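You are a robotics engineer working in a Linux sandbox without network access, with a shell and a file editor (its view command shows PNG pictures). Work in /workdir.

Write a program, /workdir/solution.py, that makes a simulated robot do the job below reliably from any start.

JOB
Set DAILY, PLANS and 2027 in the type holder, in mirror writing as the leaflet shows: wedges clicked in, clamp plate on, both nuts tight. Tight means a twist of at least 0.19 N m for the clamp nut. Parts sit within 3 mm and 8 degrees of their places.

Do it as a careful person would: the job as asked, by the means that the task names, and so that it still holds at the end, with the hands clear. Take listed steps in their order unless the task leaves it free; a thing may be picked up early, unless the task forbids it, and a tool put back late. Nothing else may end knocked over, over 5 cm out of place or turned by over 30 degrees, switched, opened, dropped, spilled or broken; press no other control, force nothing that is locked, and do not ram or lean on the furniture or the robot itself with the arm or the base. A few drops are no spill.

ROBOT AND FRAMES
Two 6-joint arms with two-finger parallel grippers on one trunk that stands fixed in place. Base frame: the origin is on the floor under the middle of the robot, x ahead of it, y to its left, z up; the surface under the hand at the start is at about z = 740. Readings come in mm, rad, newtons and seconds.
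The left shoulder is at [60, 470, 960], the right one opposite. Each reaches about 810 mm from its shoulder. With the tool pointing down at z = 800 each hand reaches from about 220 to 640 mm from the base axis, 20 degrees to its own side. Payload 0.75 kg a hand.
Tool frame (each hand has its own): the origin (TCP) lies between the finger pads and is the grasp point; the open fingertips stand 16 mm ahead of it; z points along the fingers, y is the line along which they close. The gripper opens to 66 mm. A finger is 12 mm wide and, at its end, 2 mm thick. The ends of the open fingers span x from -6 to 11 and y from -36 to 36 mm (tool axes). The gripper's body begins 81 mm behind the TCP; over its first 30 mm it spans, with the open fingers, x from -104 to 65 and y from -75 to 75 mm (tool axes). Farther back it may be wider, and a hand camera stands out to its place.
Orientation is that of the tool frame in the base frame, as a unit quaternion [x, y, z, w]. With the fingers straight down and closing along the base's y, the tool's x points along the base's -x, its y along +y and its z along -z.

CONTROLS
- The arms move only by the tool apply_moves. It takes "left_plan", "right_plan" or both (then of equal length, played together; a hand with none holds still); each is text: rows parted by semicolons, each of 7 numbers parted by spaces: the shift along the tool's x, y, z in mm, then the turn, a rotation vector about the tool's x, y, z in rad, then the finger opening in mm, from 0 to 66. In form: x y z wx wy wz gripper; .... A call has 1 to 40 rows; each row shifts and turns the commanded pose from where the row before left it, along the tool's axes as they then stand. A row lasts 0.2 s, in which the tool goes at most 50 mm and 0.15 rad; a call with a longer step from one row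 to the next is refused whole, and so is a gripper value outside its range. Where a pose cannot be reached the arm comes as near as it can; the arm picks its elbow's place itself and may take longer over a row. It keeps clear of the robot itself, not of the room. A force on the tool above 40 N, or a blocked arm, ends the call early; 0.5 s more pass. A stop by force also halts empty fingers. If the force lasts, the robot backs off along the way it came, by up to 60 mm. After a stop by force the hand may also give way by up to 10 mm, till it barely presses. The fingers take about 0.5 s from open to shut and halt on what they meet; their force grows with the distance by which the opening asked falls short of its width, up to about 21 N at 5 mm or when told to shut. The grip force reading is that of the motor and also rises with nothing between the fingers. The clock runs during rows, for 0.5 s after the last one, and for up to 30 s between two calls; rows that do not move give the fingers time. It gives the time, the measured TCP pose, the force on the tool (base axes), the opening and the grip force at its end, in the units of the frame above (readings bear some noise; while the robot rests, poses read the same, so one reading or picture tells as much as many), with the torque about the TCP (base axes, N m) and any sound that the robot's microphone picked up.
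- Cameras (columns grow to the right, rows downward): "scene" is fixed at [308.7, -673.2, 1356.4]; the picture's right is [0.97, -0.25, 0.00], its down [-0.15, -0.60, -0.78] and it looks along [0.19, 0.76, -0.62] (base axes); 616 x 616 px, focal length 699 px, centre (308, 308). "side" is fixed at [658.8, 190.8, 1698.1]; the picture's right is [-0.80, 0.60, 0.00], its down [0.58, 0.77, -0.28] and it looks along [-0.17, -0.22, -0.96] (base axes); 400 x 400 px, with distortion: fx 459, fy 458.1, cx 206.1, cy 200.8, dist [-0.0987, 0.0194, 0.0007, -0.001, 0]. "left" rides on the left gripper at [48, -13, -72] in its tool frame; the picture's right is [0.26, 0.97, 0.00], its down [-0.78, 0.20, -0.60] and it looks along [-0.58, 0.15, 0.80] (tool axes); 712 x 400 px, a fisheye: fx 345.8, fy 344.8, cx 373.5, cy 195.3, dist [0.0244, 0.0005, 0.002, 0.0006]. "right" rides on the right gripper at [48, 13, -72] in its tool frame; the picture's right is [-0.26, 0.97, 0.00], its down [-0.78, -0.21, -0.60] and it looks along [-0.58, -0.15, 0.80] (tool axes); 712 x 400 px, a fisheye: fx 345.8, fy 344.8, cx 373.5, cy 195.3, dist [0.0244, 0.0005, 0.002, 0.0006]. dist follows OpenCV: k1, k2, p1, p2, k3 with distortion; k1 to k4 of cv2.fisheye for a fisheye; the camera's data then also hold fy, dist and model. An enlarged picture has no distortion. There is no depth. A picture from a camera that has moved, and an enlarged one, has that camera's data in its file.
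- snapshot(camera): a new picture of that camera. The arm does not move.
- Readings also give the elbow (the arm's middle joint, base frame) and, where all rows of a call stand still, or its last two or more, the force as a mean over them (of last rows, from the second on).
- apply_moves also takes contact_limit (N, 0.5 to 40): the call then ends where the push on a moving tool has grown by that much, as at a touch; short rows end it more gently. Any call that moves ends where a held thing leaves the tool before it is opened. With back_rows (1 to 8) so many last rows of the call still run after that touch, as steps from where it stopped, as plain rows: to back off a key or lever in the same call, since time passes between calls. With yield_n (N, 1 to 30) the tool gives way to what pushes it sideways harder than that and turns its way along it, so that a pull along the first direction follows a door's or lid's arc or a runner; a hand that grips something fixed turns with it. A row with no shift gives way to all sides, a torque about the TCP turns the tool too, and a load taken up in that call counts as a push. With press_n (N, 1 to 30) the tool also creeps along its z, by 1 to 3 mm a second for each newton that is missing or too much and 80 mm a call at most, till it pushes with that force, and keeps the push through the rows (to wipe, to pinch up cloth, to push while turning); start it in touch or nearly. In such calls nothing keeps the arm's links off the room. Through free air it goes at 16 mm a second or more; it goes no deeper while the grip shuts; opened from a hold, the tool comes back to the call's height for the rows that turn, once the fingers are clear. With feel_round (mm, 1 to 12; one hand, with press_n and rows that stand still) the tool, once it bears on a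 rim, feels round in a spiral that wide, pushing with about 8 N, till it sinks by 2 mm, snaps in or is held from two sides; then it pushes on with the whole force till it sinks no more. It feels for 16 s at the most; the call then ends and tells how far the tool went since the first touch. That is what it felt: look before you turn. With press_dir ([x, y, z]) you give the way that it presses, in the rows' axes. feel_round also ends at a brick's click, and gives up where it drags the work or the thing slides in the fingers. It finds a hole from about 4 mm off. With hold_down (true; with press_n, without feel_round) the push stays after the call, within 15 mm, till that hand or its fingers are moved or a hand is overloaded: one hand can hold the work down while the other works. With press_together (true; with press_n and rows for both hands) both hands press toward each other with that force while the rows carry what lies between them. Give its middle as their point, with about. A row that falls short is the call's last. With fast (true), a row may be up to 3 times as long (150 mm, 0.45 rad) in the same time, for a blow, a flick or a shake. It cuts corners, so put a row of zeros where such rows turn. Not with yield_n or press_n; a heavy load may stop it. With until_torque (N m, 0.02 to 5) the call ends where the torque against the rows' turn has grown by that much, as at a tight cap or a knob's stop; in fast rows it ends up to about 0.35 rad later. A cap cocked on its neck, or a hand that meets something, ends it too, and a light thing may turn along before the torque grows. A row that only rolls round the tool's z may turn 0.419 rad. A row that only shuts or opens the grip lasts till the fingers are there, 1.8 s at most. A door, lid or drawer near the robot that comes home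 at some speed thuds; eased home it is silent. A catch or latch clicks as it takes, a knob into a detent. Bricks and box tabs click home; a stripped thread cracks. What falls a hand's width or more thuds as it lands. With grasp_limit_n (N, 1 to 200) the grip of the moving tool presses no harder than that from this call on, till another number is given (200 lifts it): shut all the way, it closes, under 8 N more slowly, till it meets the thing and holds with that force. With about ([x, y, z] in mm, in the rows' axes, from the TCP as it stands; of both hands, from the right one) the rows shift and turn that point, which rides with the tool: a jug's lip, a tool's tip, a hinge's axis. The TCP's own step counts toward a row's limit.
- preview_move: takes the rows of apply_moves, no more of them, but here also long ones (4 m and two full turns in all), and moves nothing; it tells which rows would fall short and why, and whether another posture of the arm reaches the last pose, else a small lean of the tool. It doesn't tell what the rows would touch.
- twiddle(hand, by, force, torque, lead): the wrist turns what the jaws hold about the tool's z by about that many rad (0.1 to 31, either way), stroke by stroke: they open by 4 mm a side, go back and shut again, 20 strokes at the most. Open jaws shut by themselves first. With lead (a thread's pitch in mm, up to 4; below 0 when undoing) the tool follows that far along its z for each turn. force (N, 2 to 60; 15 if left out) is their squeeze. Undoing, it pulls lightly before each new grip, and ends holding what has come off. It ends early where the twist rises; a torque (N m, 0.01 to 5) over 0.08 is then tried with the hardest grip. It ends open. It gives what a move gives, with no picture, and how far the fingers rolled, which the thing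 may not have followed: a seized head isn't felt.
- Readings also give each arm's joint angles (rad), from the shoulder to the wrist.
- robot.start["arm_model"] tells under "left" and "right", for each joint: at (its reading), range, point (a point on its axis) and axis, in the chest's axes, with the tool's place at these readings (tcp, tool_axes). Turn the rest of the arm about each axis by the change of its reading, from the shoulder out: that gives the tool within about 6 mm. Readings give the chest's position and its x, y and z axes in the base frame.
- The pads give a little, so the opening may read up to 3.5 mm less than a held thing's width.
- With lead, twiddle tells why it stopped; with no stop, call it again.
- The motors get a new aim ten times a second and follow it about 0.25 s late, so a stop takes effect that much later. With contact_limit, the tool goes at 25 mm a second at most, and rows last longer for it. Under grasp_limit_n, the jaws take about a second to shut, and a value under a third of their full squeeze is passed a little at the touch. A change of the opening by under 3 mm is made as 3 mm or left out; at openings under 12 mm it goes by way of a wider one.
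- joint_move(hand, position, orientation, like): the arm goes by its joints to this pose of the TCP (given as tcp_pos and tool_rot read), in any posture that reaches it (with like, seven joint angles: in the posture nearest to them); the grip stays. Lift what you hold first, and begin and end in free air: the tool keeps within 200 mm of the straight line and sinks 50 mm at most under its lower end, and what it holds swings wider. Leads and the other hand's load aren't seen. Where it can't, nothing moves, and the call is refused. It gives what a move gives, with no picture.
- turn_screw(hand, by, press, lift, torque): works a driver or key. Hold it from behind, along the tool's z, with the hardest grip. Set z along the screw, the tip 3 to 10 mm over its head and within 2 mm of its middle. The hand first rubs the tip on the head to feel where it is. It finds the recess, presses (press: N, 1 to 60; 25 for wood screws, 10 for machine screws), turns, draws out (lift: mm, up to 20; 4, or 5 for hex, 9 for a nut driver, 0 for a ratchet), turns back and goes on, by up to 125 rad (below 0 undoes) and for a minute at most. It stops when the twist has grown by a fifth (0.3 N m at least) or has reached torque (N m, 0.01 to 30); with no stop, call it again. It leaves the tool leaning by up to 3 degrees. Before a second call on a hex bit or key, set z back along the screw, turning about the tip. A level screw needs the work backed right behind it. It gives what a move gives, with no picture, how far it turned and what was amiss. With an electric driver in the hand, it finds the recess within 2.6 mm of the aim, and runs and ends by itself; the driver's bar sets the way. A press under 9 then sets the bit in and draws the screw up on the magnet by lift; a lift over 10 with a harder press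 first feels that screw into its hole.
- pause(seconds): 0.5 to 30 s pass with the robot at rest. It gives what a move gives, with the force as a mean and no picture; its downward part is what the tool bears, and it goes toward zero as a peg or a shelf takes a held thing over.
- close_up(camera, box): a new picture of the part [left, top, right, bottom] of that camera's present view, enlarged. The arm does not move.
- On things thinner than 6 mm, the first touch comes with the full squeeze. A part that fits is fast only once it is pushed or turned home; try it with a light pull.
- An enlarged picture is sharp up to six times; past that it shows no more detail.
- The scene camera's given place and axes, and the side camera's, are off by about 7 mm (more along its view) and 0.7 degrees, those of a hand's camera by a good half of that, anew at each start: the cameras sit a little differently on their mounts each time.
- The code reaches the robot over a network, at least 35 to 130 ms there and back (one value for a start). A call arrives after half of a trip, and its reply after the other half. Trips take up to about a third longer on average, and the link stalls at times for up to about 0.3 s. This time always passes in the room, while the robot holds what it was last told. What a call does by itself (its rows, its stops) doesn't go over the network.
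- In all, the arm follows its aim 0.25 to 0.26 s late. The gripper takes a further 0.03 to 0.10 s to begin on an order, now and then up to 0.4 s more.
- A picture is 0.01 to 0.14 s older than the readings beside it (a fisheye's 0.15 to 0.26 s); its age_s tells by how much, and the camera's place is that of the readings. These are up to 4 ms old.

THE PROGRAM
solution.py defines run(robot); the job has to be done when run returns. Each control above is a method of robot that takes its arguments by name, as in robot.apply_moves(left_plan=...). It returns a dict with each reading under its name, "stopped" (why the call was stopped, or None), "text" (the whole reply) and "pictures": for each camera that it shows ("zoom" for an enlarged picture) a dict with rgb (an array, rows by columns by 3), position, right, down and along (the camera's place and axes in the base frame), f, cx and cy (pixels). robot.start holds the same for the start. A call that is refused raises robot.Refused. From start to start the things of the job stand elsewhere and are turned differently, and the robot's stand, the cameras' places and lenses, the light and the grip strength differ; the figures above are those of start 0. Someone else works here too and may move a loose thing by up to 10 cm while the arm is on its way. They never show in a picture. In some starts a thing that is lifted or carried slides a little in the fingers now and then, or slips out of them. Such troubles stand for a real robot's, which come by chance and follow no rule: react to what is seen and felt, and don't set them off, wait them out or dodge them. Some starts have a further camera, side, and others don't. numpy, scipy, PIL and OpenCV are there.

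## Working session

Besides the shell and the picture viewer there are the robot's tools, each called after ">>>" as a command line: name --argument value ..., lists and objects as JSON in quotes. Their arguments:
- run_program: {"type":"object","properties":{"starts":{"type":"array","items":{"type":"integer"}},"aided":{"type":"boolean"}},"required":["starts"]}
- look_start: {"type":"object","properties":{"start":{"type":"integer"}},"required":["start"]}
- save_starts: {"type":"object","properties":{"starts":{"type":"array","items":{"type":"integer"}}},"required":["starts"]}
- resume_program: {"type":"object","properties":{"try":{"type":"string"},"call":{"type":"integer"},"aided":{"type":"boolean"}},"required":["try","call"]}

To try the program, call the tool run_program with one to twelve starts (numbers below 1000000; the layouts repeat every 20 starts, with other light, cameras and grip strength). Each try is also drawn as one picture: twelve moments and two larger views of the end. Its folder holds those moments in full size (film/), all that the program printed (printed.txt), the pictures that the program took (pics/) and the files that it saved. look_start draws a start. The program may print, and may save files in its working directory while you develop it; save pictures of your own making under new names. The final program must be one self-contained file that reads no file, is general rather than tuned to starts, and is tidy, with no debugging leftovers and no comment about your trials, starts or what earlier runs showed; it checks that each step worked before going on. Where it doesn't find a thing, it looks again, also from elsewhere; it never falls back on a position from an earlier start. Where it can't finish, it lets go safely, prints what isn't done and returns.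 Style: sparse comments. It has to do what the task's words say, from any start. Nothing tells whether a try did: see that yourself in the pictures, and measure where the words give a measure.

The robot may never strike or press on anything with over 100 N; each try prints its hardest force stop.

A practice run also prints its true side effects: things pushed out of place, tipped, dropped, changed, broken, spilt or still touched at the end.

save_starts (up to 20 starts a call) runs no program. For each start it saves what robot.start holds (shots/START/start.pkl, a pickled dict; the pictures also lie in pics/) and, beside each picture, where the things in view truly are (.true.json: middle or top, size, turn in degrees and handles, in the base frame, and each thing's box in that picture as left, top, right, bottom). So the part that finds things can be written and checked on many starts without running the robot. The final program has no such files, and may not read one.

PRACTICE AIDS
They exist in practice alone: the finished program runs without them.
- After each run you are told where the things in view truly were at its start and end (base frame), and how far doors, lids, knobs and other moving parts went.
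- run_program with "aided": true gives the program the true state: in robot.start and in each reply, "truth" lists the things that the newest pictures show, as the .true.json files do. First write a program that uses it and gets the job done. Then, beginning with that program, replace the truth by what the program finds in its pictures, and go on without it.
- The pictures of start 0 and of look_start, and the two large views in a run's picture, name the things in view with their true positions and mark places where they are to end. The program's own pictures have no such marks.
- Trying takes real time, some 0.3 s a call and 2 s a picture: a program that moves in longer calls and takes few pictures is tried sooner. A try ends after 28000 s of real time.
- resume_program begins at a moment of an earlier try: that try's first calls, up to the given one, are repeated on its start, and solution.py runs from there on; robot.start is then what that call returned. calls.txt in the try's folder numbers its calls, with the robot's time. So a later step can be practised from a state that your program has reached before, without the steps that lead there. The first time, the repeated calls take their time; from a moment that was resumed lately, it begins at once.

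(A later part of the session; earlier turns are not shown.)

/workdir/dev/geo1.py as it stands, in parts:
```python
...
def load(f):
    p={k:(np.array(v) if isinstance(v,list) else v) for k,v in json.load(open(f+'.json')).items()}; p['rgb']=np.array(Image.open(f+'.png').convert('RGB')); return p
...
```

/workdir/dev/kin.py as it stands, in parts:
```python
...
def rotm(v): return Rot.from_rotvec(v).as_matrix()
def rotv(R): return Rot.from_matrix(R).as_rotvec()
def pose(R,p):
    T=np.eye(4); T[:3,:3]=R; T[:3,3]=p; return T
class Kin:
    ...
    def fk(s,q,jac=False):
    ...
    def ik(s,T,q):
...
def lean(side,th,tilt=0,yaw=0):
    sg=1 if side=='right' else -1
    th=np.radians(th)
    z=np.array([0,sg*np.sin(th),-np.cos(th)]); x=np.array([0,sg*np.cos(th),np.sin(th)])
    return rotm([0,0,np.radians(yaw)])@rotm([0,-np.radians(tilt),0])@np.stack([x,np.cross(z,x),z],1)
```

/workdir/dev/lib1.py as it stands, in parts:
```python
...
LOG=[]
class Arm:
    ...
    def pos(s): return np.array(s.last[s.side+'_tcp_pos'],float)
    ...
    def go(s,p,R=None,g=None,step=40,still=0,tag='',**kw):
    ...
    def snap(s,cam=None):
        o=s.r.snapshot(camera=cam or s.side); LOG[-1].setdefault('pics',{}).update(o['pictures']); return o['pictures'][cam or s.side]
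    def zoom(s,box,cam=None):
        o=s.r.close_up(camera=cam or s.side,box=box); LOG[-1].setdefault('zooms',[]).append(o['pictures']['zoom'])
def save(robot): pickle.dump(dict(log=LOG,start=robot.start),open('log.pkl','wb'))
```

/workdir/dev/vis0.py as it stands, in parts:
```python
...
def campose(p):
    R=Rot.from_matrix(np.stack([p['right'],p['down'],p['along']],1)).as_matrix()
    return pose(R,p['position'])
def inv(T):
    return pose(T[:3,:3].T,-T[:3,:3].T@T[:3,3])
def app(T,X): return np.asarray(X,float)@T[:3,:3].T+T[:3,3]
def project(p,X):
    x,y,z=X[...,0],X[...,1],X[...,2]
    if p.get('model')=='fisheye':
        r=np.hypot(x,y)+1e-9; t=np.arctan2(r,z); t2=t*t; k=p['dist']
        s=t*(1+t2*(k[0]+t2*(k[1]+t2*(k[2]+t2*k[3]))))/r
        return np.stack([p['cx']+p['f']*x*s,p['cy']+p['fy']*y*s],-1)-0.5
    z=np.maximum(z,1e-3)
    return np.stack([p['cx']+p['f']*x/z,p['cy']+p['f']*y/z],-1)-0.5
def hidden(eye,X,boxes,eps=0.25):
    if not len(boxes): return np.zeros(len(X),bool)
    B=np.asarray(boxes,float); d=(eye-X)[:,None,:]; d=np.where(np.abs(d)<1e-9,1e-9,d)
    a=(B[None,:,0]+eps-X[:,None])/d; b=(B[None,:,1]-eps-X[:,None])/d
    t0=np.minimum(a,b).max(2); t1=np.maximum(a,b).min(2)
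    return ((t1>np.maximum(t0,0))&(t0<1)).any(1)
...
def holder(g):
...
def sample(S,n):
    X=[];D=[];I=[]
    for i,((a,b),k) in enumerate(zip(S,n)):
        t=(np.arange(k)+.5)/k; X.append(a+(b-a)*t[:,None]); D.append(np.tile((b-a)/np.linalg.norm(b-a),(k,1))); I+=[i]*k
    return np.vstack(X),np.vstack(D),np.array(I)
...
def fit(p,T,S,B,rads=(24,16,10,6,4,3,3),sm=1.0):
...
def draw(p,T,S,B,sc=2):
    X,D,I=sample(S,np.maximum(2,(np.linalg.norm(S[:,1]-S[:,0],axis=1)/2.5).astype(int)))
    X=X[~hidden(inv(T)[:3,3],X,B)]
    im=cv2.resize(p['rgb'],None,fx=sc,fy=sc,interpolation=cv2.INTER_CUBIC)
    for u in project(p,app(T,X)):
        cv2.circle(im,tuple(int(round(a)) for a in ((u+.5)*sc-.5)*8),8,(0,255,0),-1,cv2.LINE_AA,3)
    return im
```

View /tmp/a.png

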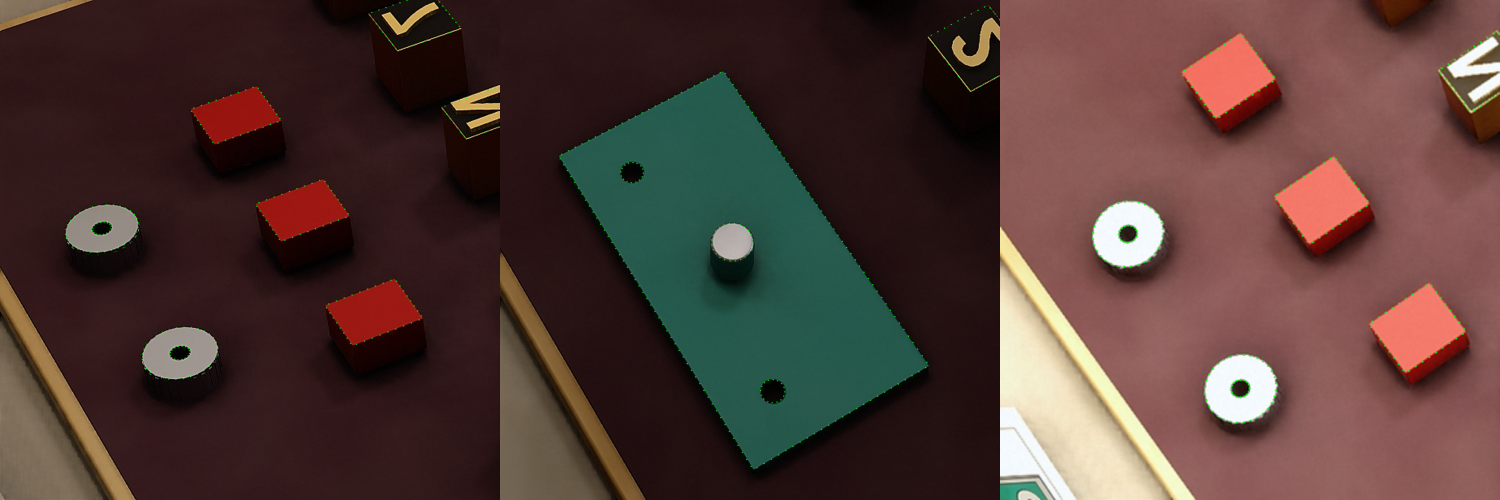

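```bash
cd /workdir
cat > dev/an2.py <<'EOF'
import sys,pickle; sys.path.insert(0,'dev')
from vis0 import *
np.set_printoptions(precision=1,suppress=True,linewidth=200,floatmode='fixed')
g,_=pickle.load(open('dev/geo2.pkl','rb')); S,B=holder(g)
D=pickle.load(open(sys.argv[1],'rb')); H=pose(np.eye(3),[485,0,749])
K={s:Kin(D['start'],s) for s in('left','right')}
out=[];ims=[];E={}
for i,e in enumerate(D['log']):
    if 'pics' not in e or e['tag']=='pick': continue
    s=e['side']; p=e['pics'][s]; r=e['r']; C=campose(p)
    Tt=pose(Rot.from_quat(r[s+'_tool_rot']).as_matrix(),r[s+'_tcp_pos']); M=inv(Tt)@C
    if s not in E:
        best=(0,); rng=np.random.default_rng(0)
        for k in range(60):
            d=pose(rotm(rng.normal(0,0.05,3)),rng.normal(0,6,3))
            try: T,m=fit(p,inv(C@d)@H,S,B,(24,16,10,6,3))
            except Exception: continue
            sc=(np.abs(m['r'])<1).sum()
            if sc>best[0]: best=(sc,T)
        T=best[1]
    else: T=inv(C@E[s])@H
    T,m=fit(p,T,S,B,(16,12,8,5,3,3)); Ct=H@inv(T); E[s]=inv(C)@Ct
    Tr=Ct@inv(M)
    out.append((s,np.array(r[s+'_joint angles'])[[0,1,3,4,5,6]],C,Ct,M))
    print(i,s[0],e['tag'],Tt[:3,3],'dp',Tr[:3,3]-Tt[:3,3],'dr',np.degrees(rotv(Tr[:3,:3]@Tt[:3,:3].T)),(np.abs(m['r'])<1).sum(),len(m['r']))
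    if i in(3,68): ims.append(draw(p,T,S,B,1))
pickle.dump(out,open('dev/an2.pkl','wb'))
cv2.imwrite('/tmp/a.png',np.hstack(ims)[...,::-1])
EOF
python3 dev/an2.py runs/005_start0/log.pkl
```

```text
2 r  [478.6 -24.1 859.7] dp [ 2.4 -5.6  2.5] dr [ 1.1  3.8 -1.0] 364 640
3 r  [482.8 -21.4 823.9] dp [ 1.5 -4.7  3.1] dr [ 2.1  2.2 -1.0] 333 551
10 r s0 [491.1 -17.9 820.8] dp [-0.1 -4.3  1.0] dr [ 1.7  1.5 -0.6] 307 512
17 r s0 [485.1 -22.3 807.1] dp [ 1.4 -4.1  1.4] dr [ 1.7  1.6 -0.6] 293 443
24 r s1 [485.6 -12.8 819.4] dp [ 1.3 -4.6  1.0] dr [ 1.8  2.0 -0.7] 324 514
31 r s1 [480.4 -18.1 807.5] dp [ 1.5 -3.5  1.7] dr [ 1.9  1.8 -0.9] 328 500
38 r s2 [480.1 -20.3 814.9] dp [ 1.0 -4.0  1.6] dr [ 2.1  1.8 -0.9] 350 521
45 r s2 [482.8 -18.7 816.9] dp [ 1.4 -4.0  1.6] dr [ 1.8  2.1 -1.0] 337 524
47 r far [439.9  42.7 822.9] dp [ 1.8 -2.4  1.0] dr [ 0.1  2.0 -0.4] 493 703
49 r far [441.0 -35.8 822.2] dp [ 3.5 -4.0  3.4] dr [ 2.4  3.1 -0.6] 302 454
51 r far [527.7 -25.9 820.8] dp [ 0.3 -3.1  2.7] dr [ 1.4  1.7 -0.1] 453 676
53 r far [485.7 -55.8 835.1] dp [ 0.8 -2.5  2.0] dr [ 1.1  1.8 -0.3] 346 494
55 r far [452.9   0.3 857.7] dp [ 5.1 -5.0  3.2] dr [ 2.2  3.8 -0.4] 474 696
57 r far [503.0 -90.2 857.3] dp [1.7 0.8 4.1] dr [-0.2  2.2 -0.3] 357 474
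67 l  [486.4  21.2 859.8] dp [ 3.8 -0.8  4.7] dr [-1.2 -1.6 -1.8] 586 779
68 l  [490.2  18.8 824.6] dp [ 4.7 -2.7  6.0] dr [-1.6 -2.5 -1.4] 549 712
75 l s0 [491.7  17.3 819.7] dp [ 4.9 -3.2  4.2] dr [-1.7 -2.4 -1.3] 519 663
82 l s0 [486.0  22.2 807.1] dp [ 6.1 -3.0  3.5] dr [-1.7 -2.0 -1.3] 470 609
89 l s1 [481.1  28.7 807.4] dp [ 5.7 -2.7  3.0] dr [-2.2 -1.9 -1.4] 456 574
96 l s1 [485.2  22.7 817.6] dp [ 5.4 -1.0  2.1] dr [-2.3 -1.7 -1.4] 482 646
103 l s2 [484.1  22.0 819.9] dp [ 5.7 -2.3  3.7] dr [-2.3 -2.0 -1.3] 495 662
110 l s2 [485.9  20.4 820.9] dp [ 5.4 -3.3  3.8] dr [-1.5 -2.2 -1.4] 517 662
112 l far [439.3 -42.6 818.5] dp [ 7.3 -3.2  3.5] dr [-1.3 -0.3 -2.0] 438 517
114 l far [440.8  37.9 823.3] dp [5.5 0.3 2.2] dr [-3.8 -2.9 -1.6] 409 628
116 l far [524.1  26.9 819.5] dp [ 5.8 -3.8  4.9] dr [-1.4 -1.8 -1.7] 545 748
118 l far [482.7  57.6 836.2] dp [ 5.2 -3.2  4.9] dr [-1.2 -2.5 -1.7] 472 570
120 l far [448.0  -0.9 855.5] dp [6.4 1.5 3.2] dr [-2.9 -1.5 -1.7] 445 652
122 l far [501.9  87.4 854.9] dp [ 4.7 -2.8  4.2] dr [-1.5 -2.4 -1.7] 461 590
```

View /tmp/a.png

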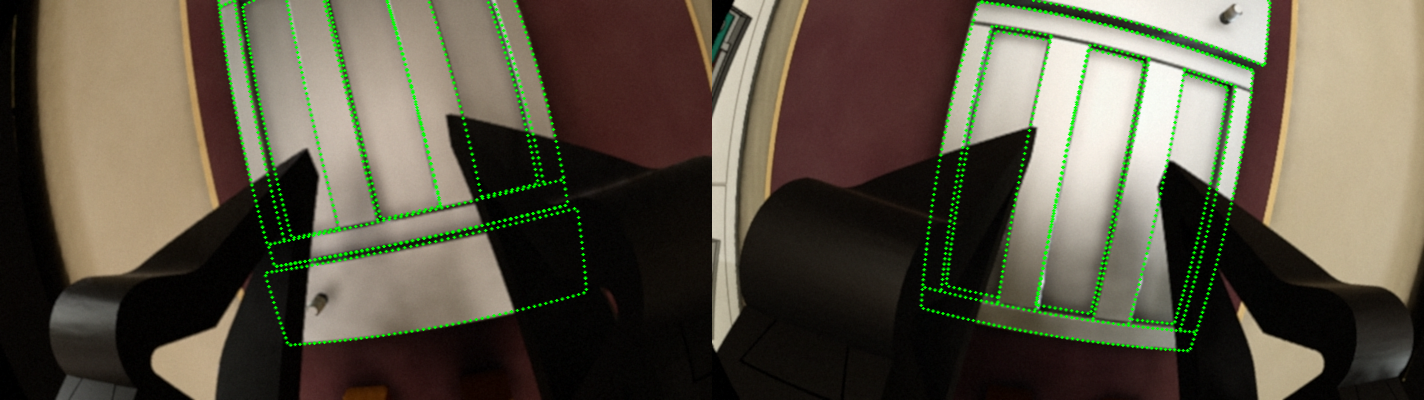

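```bash
cd /workdir; cat > dev/an3.py <<'EOF'
import sys,pickle; sys.path.insert(0,'dev')
from vis0 import *
g,_=pickle.load(open('dev/geo2.pkl','rb')); S,B=holder(g)
D=pickle.load(open('runs/005_start0/log.pkl','rb')); H=pose(np.eye(3),[485,0,749])
o=pickle.load(open('dev/an2.pkl','rb'))
e=D['log'][3]; p=e['pics']['right']; z=e['zooms'][0]
T=inv(o[1][3])@H
T2,m=fit(z,T,S,B,(8,6,4,3,3))
print(np.round(inv(T)[:3,3],1),np.round(inv(T2)[:3,3],1),np.degrees(rotv(T[:3,:3]@T2[:3,:3].T)),(np.abs(m['r'])<1).mean(),z['f'],z['cx'],z['cy'])
def dots(p,T,sc):
    X,D_,I=sample(S,np.maximum(2,(np.linalg.norm(S[:,1]-S[:,0],axis=1)/8).astype(int)))
    X=X[~hidden(inv(T)[:3,3],X,B)]
    im=cv2.resize(p['rgb'],None,fx=sc,fy=sc,interpolation=cv2.INTER_CUBIC)
    for u in project(p,app(T,X)): cv2.circle(im,tuple(int(round(a)) for a in ((u+.5)*sc-.5)*8),12,(0,255,0),-1,cv2.LINE_AA,3)
    return im
a=dots(p,T2,2.5)[:900,500:1450]; b=dots(z,T2,1.5)[:900,100:1000]
cv2.imwrite('/tmp/a.png',np.hstack([a,b])[...,::-1])
EOF
python3 dev/an3.py
```

```text
[ 15.2 -24.  163.4] [ 15.4 -24.8 161.9] [ 0.37842908  0.036271   -0.41677844] 0.6222509702457956 481.0 354.7 345.1
```

View /tmp/a.png

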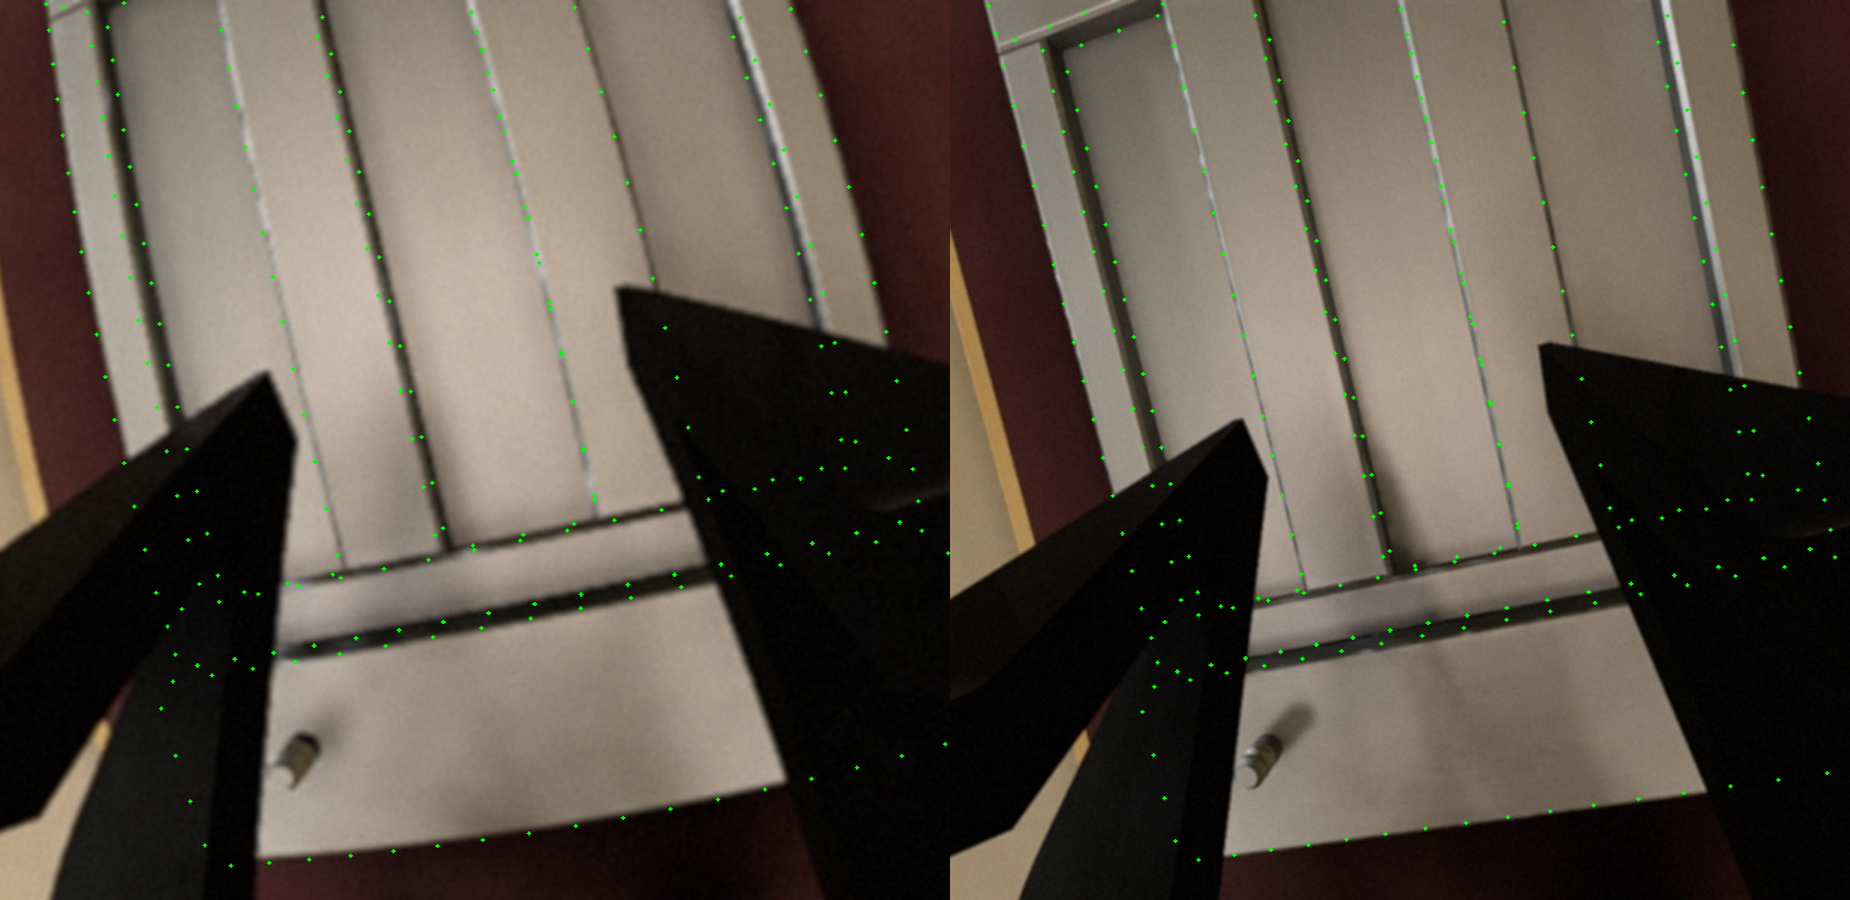

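```bash
cd /workdir
cat > dev/lib2.py <<'EOF'
class Servo(Arm):
    def __init__(s,robot,side):
        super().__init__(robot,side)
        s.qc=s.q(); s.hi=np.array([5,3,15,2,-7,3])*1e-3; s.lo=np.array([-5,-27,-2,-4,-13,-6])*1e-3
    def qf(s):
        q=s.q(); T,J=s.k.fk(q,True); J=J[:3]
        return q+J.T@np.linalg.solve(J@J.T+1e3*np.eye(3),s.pos()-T[:3,3])
    def step(s,T,tag='',still=0,**kw):
        q=s.qf(); qt=s.k.ik(T,q); e=qt-q
        tol=np.array([.3,.3,.5,1,1,2])*1e-3
        up,dn=e>tol,e<-tol
        keep=np.clip(s.qc-q,s.lo+.25*(s.hi-s.lo),s.hi-.25*(s.hi-s.lo))
        s.qc=qt+np.where(up,s.hi,np.where(dn,s.lo,keep))
        C=s.k.fk(s.qc); s.go(C[:3,3],C[:3,:3],tag=tag,still=still,**kw)
        q2=s.qf(); e2=qt-q2
        LOG[-1].update(qc=s.qc.copy(),qt=qt,q0=q,q1=q2,target=T,hi=s.hi.copy(),lo=s.lo.copy())
        if np.abs(e).max()<0.08:
            s.hi+=np.where(up,0.7*e2,0); s.lo+=np.where(dn,0.7*e2,0)
EOF
cat dev/kin.py dev/lib1.py dev/lib2.py > solution.py; cat >> solution.py <<'EOF'
def run(robot):
    rng=np.random.default_rng(0)
    L=Servo(robot,'left'); A=Servo(robot,'right')
    for B,sg in((A,-1),(L,1)):
        B.go([330,sg*330,860],lean(B.side,25))
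        for g in(66,44,22,0):
            B.go(B.p,g=g,still=4,tag='finger'); B.snap(); B.zoom([220,0,540,320])
    R=lean('right',30)
    A.go([485,-20,850],R,g=25)
    for c in([485,-20,830],[530,-20,830],[440,30,830]):
        for k in range(4):
            T=pose(R,np.array(c)+(rng.uniform(-3,3,3) if k else 0))
            for i in range(4): A.step(T,tag='t%d'%i,still=1 if c[0]==530 else 0)
        for z in(820,810):
            T[2,3]=z; A.step(T,tag='dn')
    save(robot)
EOF
```

```text
(no output)
```

>>> run_program --starts '[1]'

```text
start 1: the program ran to its end; ended at 67 s after 81 calls; force stops 0; side effects: none; picture: runs/006_start1/film.png
truly, at the start (base frame, mm): type holder middle [485.0, 0.0, 769.0], turned -90.0 degrees; letter y block middle [440.0, -208.0, 764.0], turned -90.0 degrees; letter l block middle [440.0, 266.0, 764.0], turned -90.0 degrees; letter i block middle [505.0, -324.0, 764.0], turned -90.0 degrees; letter a block middle [505.0, 150.0, 764.0], turned -90.0 degrees; letter d block middle [440.0, -324.0, 764.0], turned -90.0 degrees; letter s block middle [440.0, 150.0, 764.0], turned -90.0 degrees; letter n block middle [505.0, -208.0, 764.0], turned -90.0 degrees; letter a block middle [505.0, 266.0, 764.0], turned -90.0 degrees; letter l block middle [440.0, -150.0, 764.0], turned -90.0 degrees; letter p block middle [440.0, 324.0, 764.0], turned -90.0 degrees; figure seven block middle [505.0, -266.0, 764.0], turned -90.0 degrees; figure two block middle [505.0, 208.0, 764.0], turned -90.0 degrees; figure zero block middle [440.0, -266.0, 764.0], turned -90.0 degrees; figure two block middle [440.0, 208.0, 764.0], turned -90.0 degrees; clamp plate middle [606.0, 220.0, 757.0], turned 0.0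 degrees
truly, at the end (base frame, mm): type holder middle [485.0, 0.0, 769.0], turned -90.0 degrees; letter y block middle [440.0, -208.0, 764.0], turned -90.0 degrees; letter l block middle [440.0, 266.0, 764.0], turned -90.0 degrees; letter i block middle [505.0, -324.0, 764.0], turned -90.0 degrees; letter a block middle [505.0, 150.0, 764.0], turned -90.0 degrees; letter d block middle [440.0, -324.0, 764.0], turned -90.0 degrees; letter s block middle [440.0, 150.0, 764.0], turned -90.0 degrees; letter n block middle [505.0, -208.0, 764.0], turned -90.0 degrees; letter a block middle [505.0, 266.0, 764.0], turned -90.0 degrees; letter l block middle [440.0, -150.0, 764.0], turned -90.0 degrees; letter p block middle [440.0, 324.0, 764.0], turned -90.0 degrees; figure seven block middle [505.0, -266.0, 764.0], turned -90.0 degrees; figure two block middle [505.0, 208.0, 764.0], turned -90.0 degrees; figure zero block middle [440.0, -266.0, 764.0], turned -90.0 degrees; figure two block middle [440.0, 208.0, 764.0], turned -90.0 degrees; clamp plate middle [606.0, 220.0, 757.0], turned 0.0 degrees
```

```bash
cd /workdir; cat > dev/an4.py <<'EOF'
import sys,pickle; sys.path.insert(0,'dev')
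from kin import *
np.set_printoptions(precision=1,suppress=True,linewidth=200,floatmode='fixed')
D=pickle.load(open(sys.argv[1],'rb'))
f=lambda a:' '.join('%3.0f'%v for v in a*1000)
for i,e in enumerate(D['log']):
    if 'qt' not in e: continue
    s=e['side']; r=e['r']; p=np.array(r[s+'_tcp_pos'])
    print(e['tag'],p-e['target'][:3,3],'want',f(e['qt']-e['q0']),'| got',f(e['q1']-e['q0']),'| off',f(e['qc']-e['q1']))
EOF
python3 dev/an4.py runs/006_start1/log.pkl;python3 - <<'EOF'
import pickle,numpy as np,cv2
D=pickle.load(open('/workdir/runs/006_start1/log.pkl','rb'))['log']
Z=[e['zooms'][0]['rgb'] for e in D if e['tag']=='finger']
print([e['r'][e['side']+'_opening'] for e in D if e['tag']=='finger'])
im=np.hstack([cv2.resize(Z[i],(500,500)) for i in (0,2,3)])
cv2.imwrite('/tmp/a.png',(255*(im/255.)**.55).astype(np.uint8)[...,::-1])
EOF
```

```text
t0 [ 0.5  0.9 -0.3] want   3  37  -2   3 -38 -14 | got   2  42 -10   9 -34 -12 | off   6  -3   6  -4 -18  -8
t1 [ 0.4  1.0 -1.3] want   1  -6   8  -6  -5  -2 | got   2  -3  10  -2 -14  -5 | off   5 -29  13  -8  -7  -1
t2 [0.0 0.6 0.2] want  -1  -2  -2  -4   9   3 | got   1  -4   2  -5   2  -0 | off  -7 -26  -0  -5   1   6
t3 [ 0.7 -0.4  0.6] want  -2   2  -4   1   8   3 | got  -3  -0  -1   3   3   3 | off  -5   2  -2  -4   2   5
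t0 [-1.5 -0.0  1.0] want  -2   6   0   2  -1  -7 | got  -1   4   0   4   7 -12 | off  -6   3   2  -6  -9  -2
t1 [1.0 0.9 1.4] want  -0   2  -0  -3  -8   5 | got  -0   0  -0  -0 -13   5 | off  -3   4   2  -8  -4   6
t2 [-0.5  0.1 -0.3] want  -0   1   0  -3   6   0 | got   0   2  -0  -2   7  -0 | off  -3   2   3  -8  -1   3
t3 [-0.6 -0.3 -0.3] want  -0  -1   0  -1  -2   0 | got  -0  -0  -0  -2   2  -0 | off  -6 -27   3  -6 -10   3
t0 [-0.8  1.0 -2.1] want   9 -11   4  -4  -1  14 | got  10  -6   0  -0   0   9 | off   4 -33  17 -12  -8  11
t1 [ 0.4 -0.1 -0.6] want  -1  -6   3  -4  -1   5 | got  -0  -5   2 -10  -3  12 | off  -7 -32  17  -4  -7   2
t2 [-0.8 -1.4  0.0] want  -1  -1   1   6   2  -7 | got  -2  -4   5   3   5   0 | off  -6 -29  13  -2  -4 -10
t3 [-0.8 -0.1 -2.4] want   0   3  -4   3  -4  -7 | got   0   7  -3   7  -4  -7 | off   4  -1  -3  -6  -7  -8
t0 [-0.5 -0.7 20.3] want  -5  10 -19  -4   7  -2 | got  -7   9 -18   2  12 -10 | off  -4   0  -3 -12  -8  -0
t1 [ 1.6  1.1 20.8] want   2   0  -1  -6  -5   8 | got   3   1  -4  -7 -12   8 | off   4  -8  -0 -10   0   4
t2 [ 0.2 -0.1 19.7] want  -1  -1   3   1   7  -0 | got  -0  -1   4  -2   5  -0 | off  -5 -30  13  -6  -4   3
t3 [ 0.8  0.6 23.5] want  -1  -0  -1   3   2  -0 | got  -1  -2  -8   2   9   2 | off  -5 -28   6  -4 -11   1
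dn [-0.6 -0.3 11.2] want   0  17  13   8 -25 -15 | got   0  14  15   9 -22 -16 | off   4   3  12  -5  -5  -2
dn [-0.9  0.0 -1.4] want   0  19   2   7 -21 -11 | got   0  22   1  10 -17 -12 | off   2  -1  14  -8  -8  -1
t0 [ 2.6 -1.3 -2.8] want -50 140 -352 -53 205  68 | got -53 155 -373 -59 213  79 | off  -2 -14  25  -4 -18  -7
t1 [-1.2  3.0 -1.6] want   3 -14  21   6  -8 -11 | got   9  -1  -2  -2   2   1 | off  -2 -42  36   1 -17 -14
t2 [-1.1  0.7 -1.0] want  -6 -13  23   8 -10 -12 | got  -4 -16  31   9 -16 -15 | off  -7 -36  21  -2  -8  -8
t3 [ 0.4 -0.1 -2.4] want  -2   2  -8  -1   6   3 | got  -3   7 -10   2   4   7 | off  -5  -5   6  -7  -7  -0
t0 [ 0.1  0.1 -0.4] want   1  21 -41  -6  17   3 | got   0  23 -42  -4  17   5 | off   0  -5   7 -12  -8  -0
t1 [-0.9 -1.3 -0.3] want   1  -2   1  -2  -0  -2 | got  -0  -0  -2  -5  11   3 | off   1 -38  27  -9 -20  -7
t2 [-0.8 -1.0 -0.8] want   1  -1   4   3 -11  -5 | got   0  -6  15   4 -15  -1 | off   1 -33  15  -3  -7 -12
t3 [ 0.4 -0.1  0.9] want   1   5 -12  -1   3  -4 | got   0   6 -16  -2   7  -2 | off   2  -5  11  -9 -12 -13
t0 [ 0.4 -0.4  1.1] want  -5 -29  45   5 -12 -14 | got  -6 -27  38   3  -5 -12 | off  -5 -35  25  -1 -15 -14
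t1 [ 0.7 -0.2  0.9] want   1  -1   7   2  -7  -2 | got   0  -1   2   0  -4   0 | off   2 -36  27   1 -15 -12
t2 [ 0.9 -0.0  1.1] want   0  -1   5   2  -3  -2 | got   0  -0   0   0  -2   0 | off   2 -36  30   2 -16 -12
t3 [-1.8 -0.7 -4.2] want   0  -0   4   2  -1  -2 | got   0  -0  18   7  -7  -2 | off   2 -28  15  -3  -9 -10
t0 [ 0.9  0.9 21.2] want  11  -1  -9  -7  -3   9 | got  12  -0 -12 -10  -6  10 | off   1 -36  13  -6  -7  -1
t1 [-0.6 -0.1 22.0] want  -1  -0   4   3   4  -1 | got  -2  -2   0   5  11  -1 | off  -4 -35  22  -4 -18  -4
t2 [-1.4 -1.4 15.7] want   1   1   3  -2  -8  -0 | got  -0   1  18   2 -15  -2 | off   2  -5   7 -11  -1  -2
t3 [ 0.4 -0.5 19.8] want   1   0 -15  -4   7   2 | got   0  -1 -12  -5   4   2 | off   2 -12   9  -9 -13  -4
dn [-0.7 -0.3 11.3] want   1  14   6   6 -16 -11 | got   0  12   4   6  -9 -14 | off   2  -3  13  -3 -11 -10
dn [-1.5 -0.5 -0.9] want   0  16   8   5 -25  -8 | got   0  21  -2   4 -10  -5 | off   1  -9  22  -2 -24 -14
t0 [-1.4  2.8  2.4] want 166 -206 337 -10 -201 100 | got 173 -212 341 -16 -212  99 | off  -5 -29  15  -3  -8   0
t1 [-0.7  0.5  0.5] want  -7   6  -4   6  11   1 | got  -4  -0   7   4  -2   0 | off  -7  -2  -1  -1  -1  -3
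t2 [-0.7 -0.4  0.5] want  -3   6 -11   2  12   1 | got  -1  -1   1  -0   4  -2 | off  -8   3  -9   1   4  -1
t3 [-0.7 -0.7  0.7] want  -2   7 -11   2   9   3 | got  -3   3  -5   8   9  -0 | off  -6   5 -12  -6   1   2
t0 [ 1.5 -0.2 -2.2] want   2   4   5  -3 -10  -2 | got   2   7   5  -5 -18  -3 | off   3   0  18  -7 -11 -12
t1 [0.1 1.4 6.7] want   1  -4  -1   2   8   1 | got   1 -10 -11   2  23  -5 | off   3 -29   1  -4 -13  -3
t2 [-0.7 -1.5 -0.7] want  -0   6  11   0 -14   6 | got   1  -3  29  -2 -29   5 | off  -1  10  -0  -3   1   2
t3 [-0.2 -1.6 -3.7] want  -1   9 -19   2  14   1 | got  -2  10 -10   4   7  -2 | off  -6   6 -12  -5  -2   1
t0 [ 1.6 -0.1  6.5] want   4  -6 -14  -6  14  12 | got   3 -21  -5  -4   5   7 | off   4 -16 -19 -10   5   7
t1 [-0.4  0.8  0.8] want   2  15 -10  -2   9   5 | got   3  17 -17  -7  16   5 | off   2   5  -9  -4  -4   5
t2 [ 1.0 -1.4 -0.4] want  -2  -2   7   5  -7  -0 | got  -5  -1   6   6  -3  -1 | off  -3 -21   6  -6  -7   2
t3 [ 0.6 -0.7 -0.8] want   3  -1   1  -1  -4   1 | got   2   0   1   0  -4   1 | off   4 -22   6  -7  -7   1
t0 [ 0.7  2.1 25.9] want  -4  -1  -8  -2   9  -2 | got  -3  -1 -17  -2  11  -7 | off  -5 -22  -1  -7  -5  -8
t1 [ 1.9  0.7 25.0] want  -1  -1   9   0  -2   5 | got  -1  -1   3  -5  -3  11 | off  -4 -22  12  -1  -6  -1
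t2 [ 0.9 -0.0 22.7] want   0  -0   7   5   1  -6 | got  -0   1   6   3  -3 -11 | off  -2 -16  11  -3  -2  -5
t3 [-1.3 -1.1 22.8] want   0  -1   0   2   4   5 | got   0  -1  -0   0  14   2 | off  -2 -22   8  -2 -14   3
dn [0.3 0.7 9.4] want   0  20   8  13 -34 -13 | got   0  23   6  14 -37 -12 | off  -2   3  13  -4  -3  -7
dn [-0.8  0.5 -0.6] want  -0  14   6   6 -15 -13 | got   0  14   9  12 -18 -18 | off  -5   3  10  -9  -2  -2
[66.0, 44.0, 22.0, 0.0, 66.0, 44.0, 22.0, 0.0]
```

View /tmp/a.png

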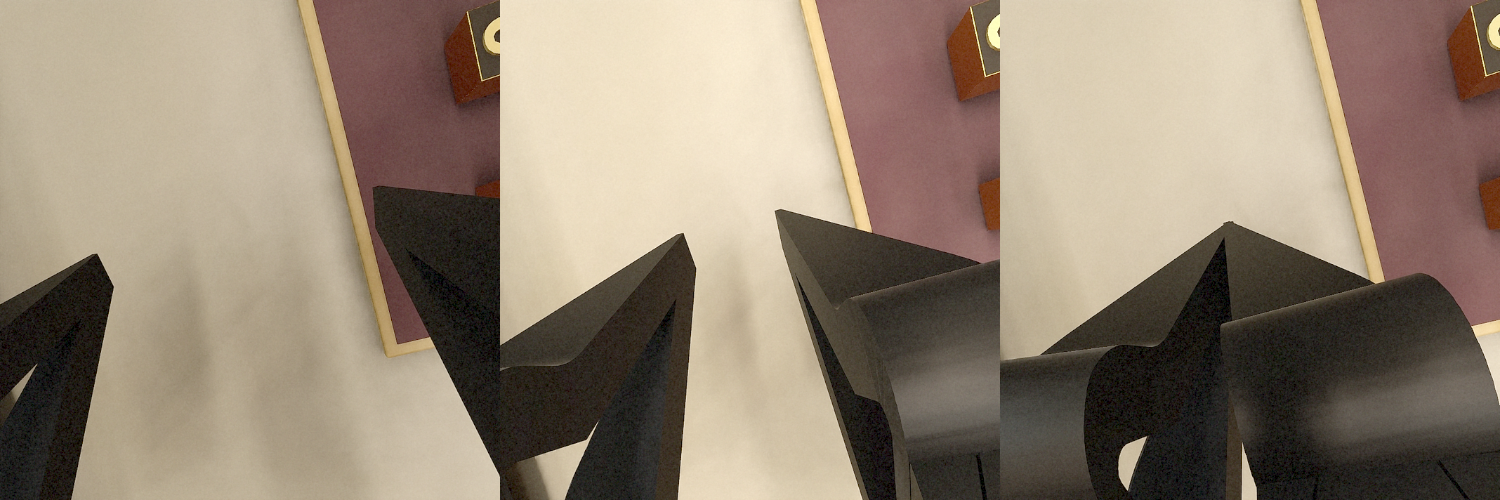

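```bash
cd /workdir; cat dev/kin.py dev/lib1.py dev/lib2.py > solution.py; cat >> solution.py <<'EOF'
def run(robot):
    L=Servo(robot,'left'); A=Servo(robot,'right')
    L.go([330,330,950],lean('left',25))
    A.go([330,-330,950],lean('right',25),g=25)
    R=lean('right',30)
    A.go([485,-30,830],R,g=25)
    q0=A.k.ik(pose(R,A.p),A.q())
    def to(q,tag,**kw):
        C=A.k.fk(q); A.go(C[:3,3],C[:3,:3],tag=tag,**kw); LOG[-1].update(qc=q.copy(),q1=A.qf(),q0=q0)
    for i in range(4): to(q0,'hold')
    for j,st in((4,6),(2,8),(0,3),(1,8),(3,6)):
        for k in(1,2,3,4,3,2,1,0,-1,-2,-1,0):
            q=q0.copy(); q[j]+=k*st*1e-3; to(q,'j%d'%j)
    for i in range(2): to(q0,'hold',still=10)
    save(robot)
EOF
```

```text
(no output)
```

>>> run_program --starts '[1]'

```text
start 1: the program ran to its end; ended at 62 s after 69 calls; force stops 0; side effects: none; picture: runs/007_start1/film.png
truly, at the start (base frame, mm): type holder middle [485.0, 0.0, 769.0], turned -90.0 degrees; letter y block middle [440.0, -208.0, 764.0], turned -90.0 degrees; letter l block middle [440.0, 266.0, 764.0], turned -90.0 degrees; letter i block middle [505.0, -324.0, 764.0], turned -90.0 degrees; letter a block middle [505.0, 150.0, 764.0], turned -90.0 degrees; letter d block middle [440.0, -324.0, 764.0], turned -90.0 degrees; letter s block middle [440.0, 150.0, 764.0], turned -90.0 degrees; letter n block middle [505.0, -208.0, 764.0], turned -90.0 degrees; letter a block middle [505.0, 266.0, 764.0], turned -90.0 degrees; letter l block middle [440.0, -150.0, 764.0], turned -90.0 degrees; letter p block middle [440.0, 324.0, 764.0], turned -90.0 degrees; figure seven block middle [505.0, -266.0, 764.0], turned -90.0 degrees; figure two block middle [505.0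, 208.0, 764.0], turned -90.0 degrees; figure zero block middle [440.0, -266.0, 764.0], turned -90.0 degrees; figure two block middle [440.0, 208.0, 764.0], turned -90.0 degrees; clamp plate middle [606.0, 220.0, 757.0], turned 0.0 degrees
truly, at the end (base frame, mm): type holder middle [485.0, 0.0, 769.0], turned -90.0 degrees; letter y block middle [440.0, -208.0, 764.0], turned -90.0 degrees; letter l block middle [440.0, 266.0, 764.0], turned -90.0 degrees; letter i block middle [505.0, -324.0, 764.0], turned -90.0 degrees; letter a block middle [505.0, 150.0, 764.0], turned -90.0 degrees; letter d block middle [440.0, -324.0, 764.0], turned -90.0 degrees; letter s block middle [440.0, 150.0, 764.0], turned -90.0 degrees; letter n block middle [505.0, -208.0, 764.0], turned -90.0 degrees; letter a block middle [505.0, 266.0, 764.0], turned -90.0 degrees; letter l block middle [440.0, -150.0, 764.0], turned -90.0 degrees; letter p block middle [440.0, 324.0, 764.0], turned -90.0 degrees; figure seven block middle [505.0, -266.0, 764.0], turned -90.0 degrees; figure two block middle [505.0, 208.0, 764.0], turned -90.0 degrees; figure zero block middle [440.0, -266.0, 764.0], turned -90.0 degrees; figure two block middle [440.0, 208.0, 764.0], turned -90.0 degrees; clamp plate middle [606.0, 220.0, 757.0], turned 0.0 degrees
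```

```bash
cd /workdir; python3 - <<'EOF'
import pickle,numpy as np
D=pickle.load(open('/workdir/runs/007_start1/log.pkl','rb'))['log']
f=lambda a:' '.join('%3.0f'%v for v in a*1000)
for e in D:
    if 'qc' in e: print(e['tag'],'%3.0f'%((e['qc']-e['q0']).sum()*1000),'|',f(e['q1']-e['q0']))
EOF
```

```text
hold   0 |  -2  -7   9   7   5  -2
hold   0 |  -2  -7   9   7   5  -2
hold   0 |  -2  -7   8   7   5  -2
hold   0 |  -2  -7   8   7   5  -2
j4   6 |  -2  -7   7   7   2  -2
j4  12 |  -2  -4   5   9  14  -2
j4  18 |  -2  -2   6   9  23  -2
j4  24 |  -1  -2   5   9  16  -2
j4  18 |  -1  -2   6   9  19  -2
j4  12 |  -1  -1   0   9  24  -2
j4   6 |  -1   2  -4   9   5  -2
j4   0 |  -1   2  -4   7   6  -2
j4  -6 |  -1   1  -4   7  -0  -1
j4 -12 |  -1   1  -4   7  -3  -1
j4  -6 |  -1   2  -4   7  -6  -1
j4   0 |  -1   2  -4   7   4  -1
j2   8 |  -1   2  -0   5  -0  -1
j2  16 |  -1   3   2   7   2  -1
j2  24 |  -1   2  20   7  -1  -1
j2  32 |  -0   2  29  10  -2  -1
j2  24 |  -1   3  29   9   4  -1
j2  16 |  -1   2  22  10   5  -1
j2   8 |  -1   2  13   5   6  -1
j2   0 |  -0   2  -4   5  13  -1
j2  -8 |  -1   3 -13   7  14  -1
j2 -16 |  -1   4 -16   5   4  -1
j2  -8 |  -1   4 -17   7   3  -1
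j2   0 |  -0   4 -10   9   3  -1
j0   3 |  -0   4  -5  10   1  -1
j0   6 |   3   4  -6   5   7  -1
j0   9 |   5   4  -5   5   7  -1
j0  12 |   9   4  -5   4   6   3
j0   9 |   9   4  -5   3   5   3
j0   6 |   9   4  -6   3   7   3
j0   3 |   9   4  -5   3   7   3
j0   0 |   4   4  -5   3   8   3
j0  -3 |   1   4  -6   3   9   3
j0  -6 |  -0   4  -6   3   7   3
j0  -3 |  -0   5  -6   3   5   3
j0   0 |  -0   5  -6   3   5   3
j1   8 |  -0   8  -5   5   9   3
j1  16 |  -1   9  -5  10   1  -1
j1  24 |  -0  20  -5  10   1  -1
j1  32 |  -0  30  -5  10   5  -1
j1  24 |  -0  30  -5  10   5  -1
j1  16 |  -0  30  -5   7   3   1
j1   8 |  -1  30  -5   3  12   1
j1   0 |  -0  30  -5   5   8   3
j1  -8 |  -0  25  -5   5  11   3
j1 -16 |  -0  10  -5   5   5   3
j1  -8 |  -0   8  -2   9   2  -1
j1   0 |  -0   8  -2   9   3  -1
j3   6 |   0   8  -2   7   5  -1
j3  12 |   0   7  -1  17   5  -1
j3  18 |  -0   8  -2  28   8  -1
j3  24 |  -0   8  -3  28   9  -1
j3  18 |  -0   8  -4  28   9  -1
j3  12 |  -0   8  -4  17   8  -1
j3   6 |  -0   8  -4  17   9  -1
j3   0 |  -0   8  -5   9   9  -1
j3  -6 |   0   8  -5   2   8   1
j3 -12 |   0   8  -5  -7   7   1
j3  -6 |  -0   8  -5   3   8  -1
j3   0 |   0   8  -5   3   7  -1
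hold   0 |   0   8  -5   3   7  -1
hold   0 |   0   8  -6   3   8  -1
```

```bash
cd /workdir
cat > dev/glyph.py <<'EOF'
import sys,pickle; sys.path.insert(0,'dev')
from vis0 import *
g,cams=pickle.load(open('dev/geo2.pkl','rb'))
BL={'S':[(440,150)],'2':[(440,208),(505,208)],'L':[(440,266),(440,-150)],'P':[(440,324)],'A':[(505,150),(505,266)],'K':[(505,324)],'Y':[(440,-208)],'0':[(440,-266)],'D':[(440,-324)],'E':[(505,-150)],'N':[(505,-208)],'7':[(505,-266)],'I':[(505,-324)]}
s=8; a=(np.arange(26*s)-13*s+.5)/s
def rect(p,T,c,z):
    X=np.stack([c[0]-485+a[:,None]+0*a[None],c[1]+a[None]+0*a[:,None],np.full((len(a),)*2,z)],-1)
    u=project(p,app(T,X)).astype(np.float32)
    if u.min()<0 or u.max()>615: return None
    im=cv2.remap(p['rgb'],u[...,0],u[...,1],cv2.INTER_CUBIC).astype(np.float32)[...,1]
    lo,hi=np.percentile(im[30:-30,40:-40],[15,92]); return np.clip((im-lo)/(hi-lo),0,1)
for z in(30.5,31,31.5,32,32.5):
    e=0
    for k,cs in BL.items():
        v=[r for c in cs for T,ps in cams[1:] if (r:=rect(ps[5 if c[1]>0 else 6],T,c,z)) is not None]
        e+=np.std(v,0)[20:-20,32:-32].mean()
    print(z,e)
out=[];P={}
for k,cs in BL.items():
    v=[r for c in cs for T,ps in cams[1:] if (r:=rect(ps[5 if c[1]>0 else 6],T,c,31.5)) is not None]
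    m=np.median(v,0); b=(cv2.GaussianBlur(m,(0,0),1)>0.55).astype(np.uint8); b=cv2.morphologyEx(b,cv2.MORPH_OPEN,np.ones((5,5),np.uint8))
    n,lab,st,_=cv2.connectedComponentsWithStats(b); b=(lab==1+st[1:,4].argmax()).astype(np.uint8)
    b=cv2.resize(b*255,None,fx=4,fy=4,interpolation=cv2.INTER_LINEAR)>127
    cn=[cv2.approxPolyDP(c,9,True)[:,0] for c in cv2.findContours(b.astype(np.uint8),cv2.RETR_LIST,cv2.CHAIN_APPROX_NONE)[0] if len(c)>100]
    P[k]=[np.round(((c[:,::-1]+.5)/32-13)*10).astype(int) for c in cn]
    im=np.dstack([(m*255).astype(np.uint8)]*3); cv2.polylines(im,[(c//4).astype(np.int32) for c in cn],True,(0,0,255),1); out.append(im[::-1,::-1])
    print(k,len(v),[len(c) for c in cn],np.vstack(P[k]).min(0),np.vstack(P[k]).max(0))
pickle.dump(P,open('dev/glyph.pkl','wb'))
out.append(out[0]*0)
cv2.imwrite('/tmp/a.png',np.vstack([np.hstack(out[:7]),np.hstack(out[7:])]))
EOF
python3 dev/glyph.py
cat > dev/fing.py <<'EOF'
import sys,pickle; sys.path.insert(0,'dev')
from vis0 import *
from scipy.optimize import least_squares
np.set_printoptions(precision=2,suppress=True,linewidth=200)
D=pickle.load(open('runs/006_start1/log.pkl','rb'))['log']
for side in('right','left'):
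    obs=[]
    for e in D:
        if e['tag']!='finger' or e['side']!=side or e['g']==0: continue
        z=e['zooms'][0]; r=e['r']; Tt=pose(Rot.from_quat(r[side+'_tool_rot']).as_matrix(),r[side+'_tcp_pos']); M=inv(Tt)@campose(z)
        m=(cv2.GaussianBlur(z['rgb'].max(2),(0,0),1)<35).astype(np.uint8); m=cv2.morphologyEx(m,cv2.MORPH_OPEN,np.ones((3,3),np.uint8))
        n,lab=cv2.connectedComponents(m)
        for sg in(-1,1):
            c=project(z,app(inv(M),[6,sg*e['g']/2,16])); c2=project(z,app(inv(M),[3,sg*(e['g']/2+6),-10])).astype(int)
            yy,xx=np.nonzero(lab==lab[c2[1],min(c2[0],711)]); k=(np.hypot(xx-c[0],yy-c[1])<70)
            xx,yy=xx[k],yy[k]; i=(-yy-sg*xx*0.5).argmax(); obs.append((z,M,sg,e['g'],np.array([xx[i],yy[i]])))
    f=lambda x:np.concatenate([project(z,app(inv(pose(M[:3,:3]@rotm([0,0,x[4]]),M[:3,3]+x[:3])),[6,sg*(g/2+x[3]),16]))-u for z,M,sg,g,u in obs])
    r=least_squares(f,np.zeros(5)); print(side,M[:3,3],r.x,r.fun)
print(M)
EOF
python3 dev/fing.py
```

```text
30.5 2.222225467521345
31 1.8106304426837774
31.5 1.342947670513655
32 1.1201249320505315
32.5 1.5441422005031782
S 4 [39] [-95 -80] [97 81]
2 8 [26] [-94 -66] [97 65]
L 8 [7] [-95 -72] [96 71]
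P 4 [9, 13] [-95 -81] [96 79]
A 8 [5, 12] [-95 -81] [97 80]
K 4 [23] [-96 -81] [97 80]
Y 4 [12] [-95 -80] [97 79]
0 4 [13, 15] [-95 -66] [96 61]
D 4 [11, 11] [-94 -82] [97 79]
E 4 [17] [-95 -78] [97 79]
N 4 [16] [-95 -82] [97 79]
7 4 [16] [-94 -69] [97 65]
I 4 [7] [-93 -25] [97 20]
right [ 48.86  12.64 -72.12] [  4.51   1.69 -14.06   2.34  -0.02] [  3.05   1.51   1.54   8.87   1.48   2.03   8.     4.98  -2.56   4.42 -11.51 -21.84]
left [ 47.81 -12.97 -73.22] [-3.01  2.67  3.52  0.19 -0.  ] [ 0.21  1.31  0.36  0.78 -0.13 -1.73 -0.28 -0.97 -0.05  0.21 -0.11  0.41]
[[  0.26  -0.77  -0.58  47.81]
 [  0.97   0.21   0.15 -12.97]
 [  0.    -0.6    0.8  -73.22]
 [  0.     0.     0.     1.  ]]
```

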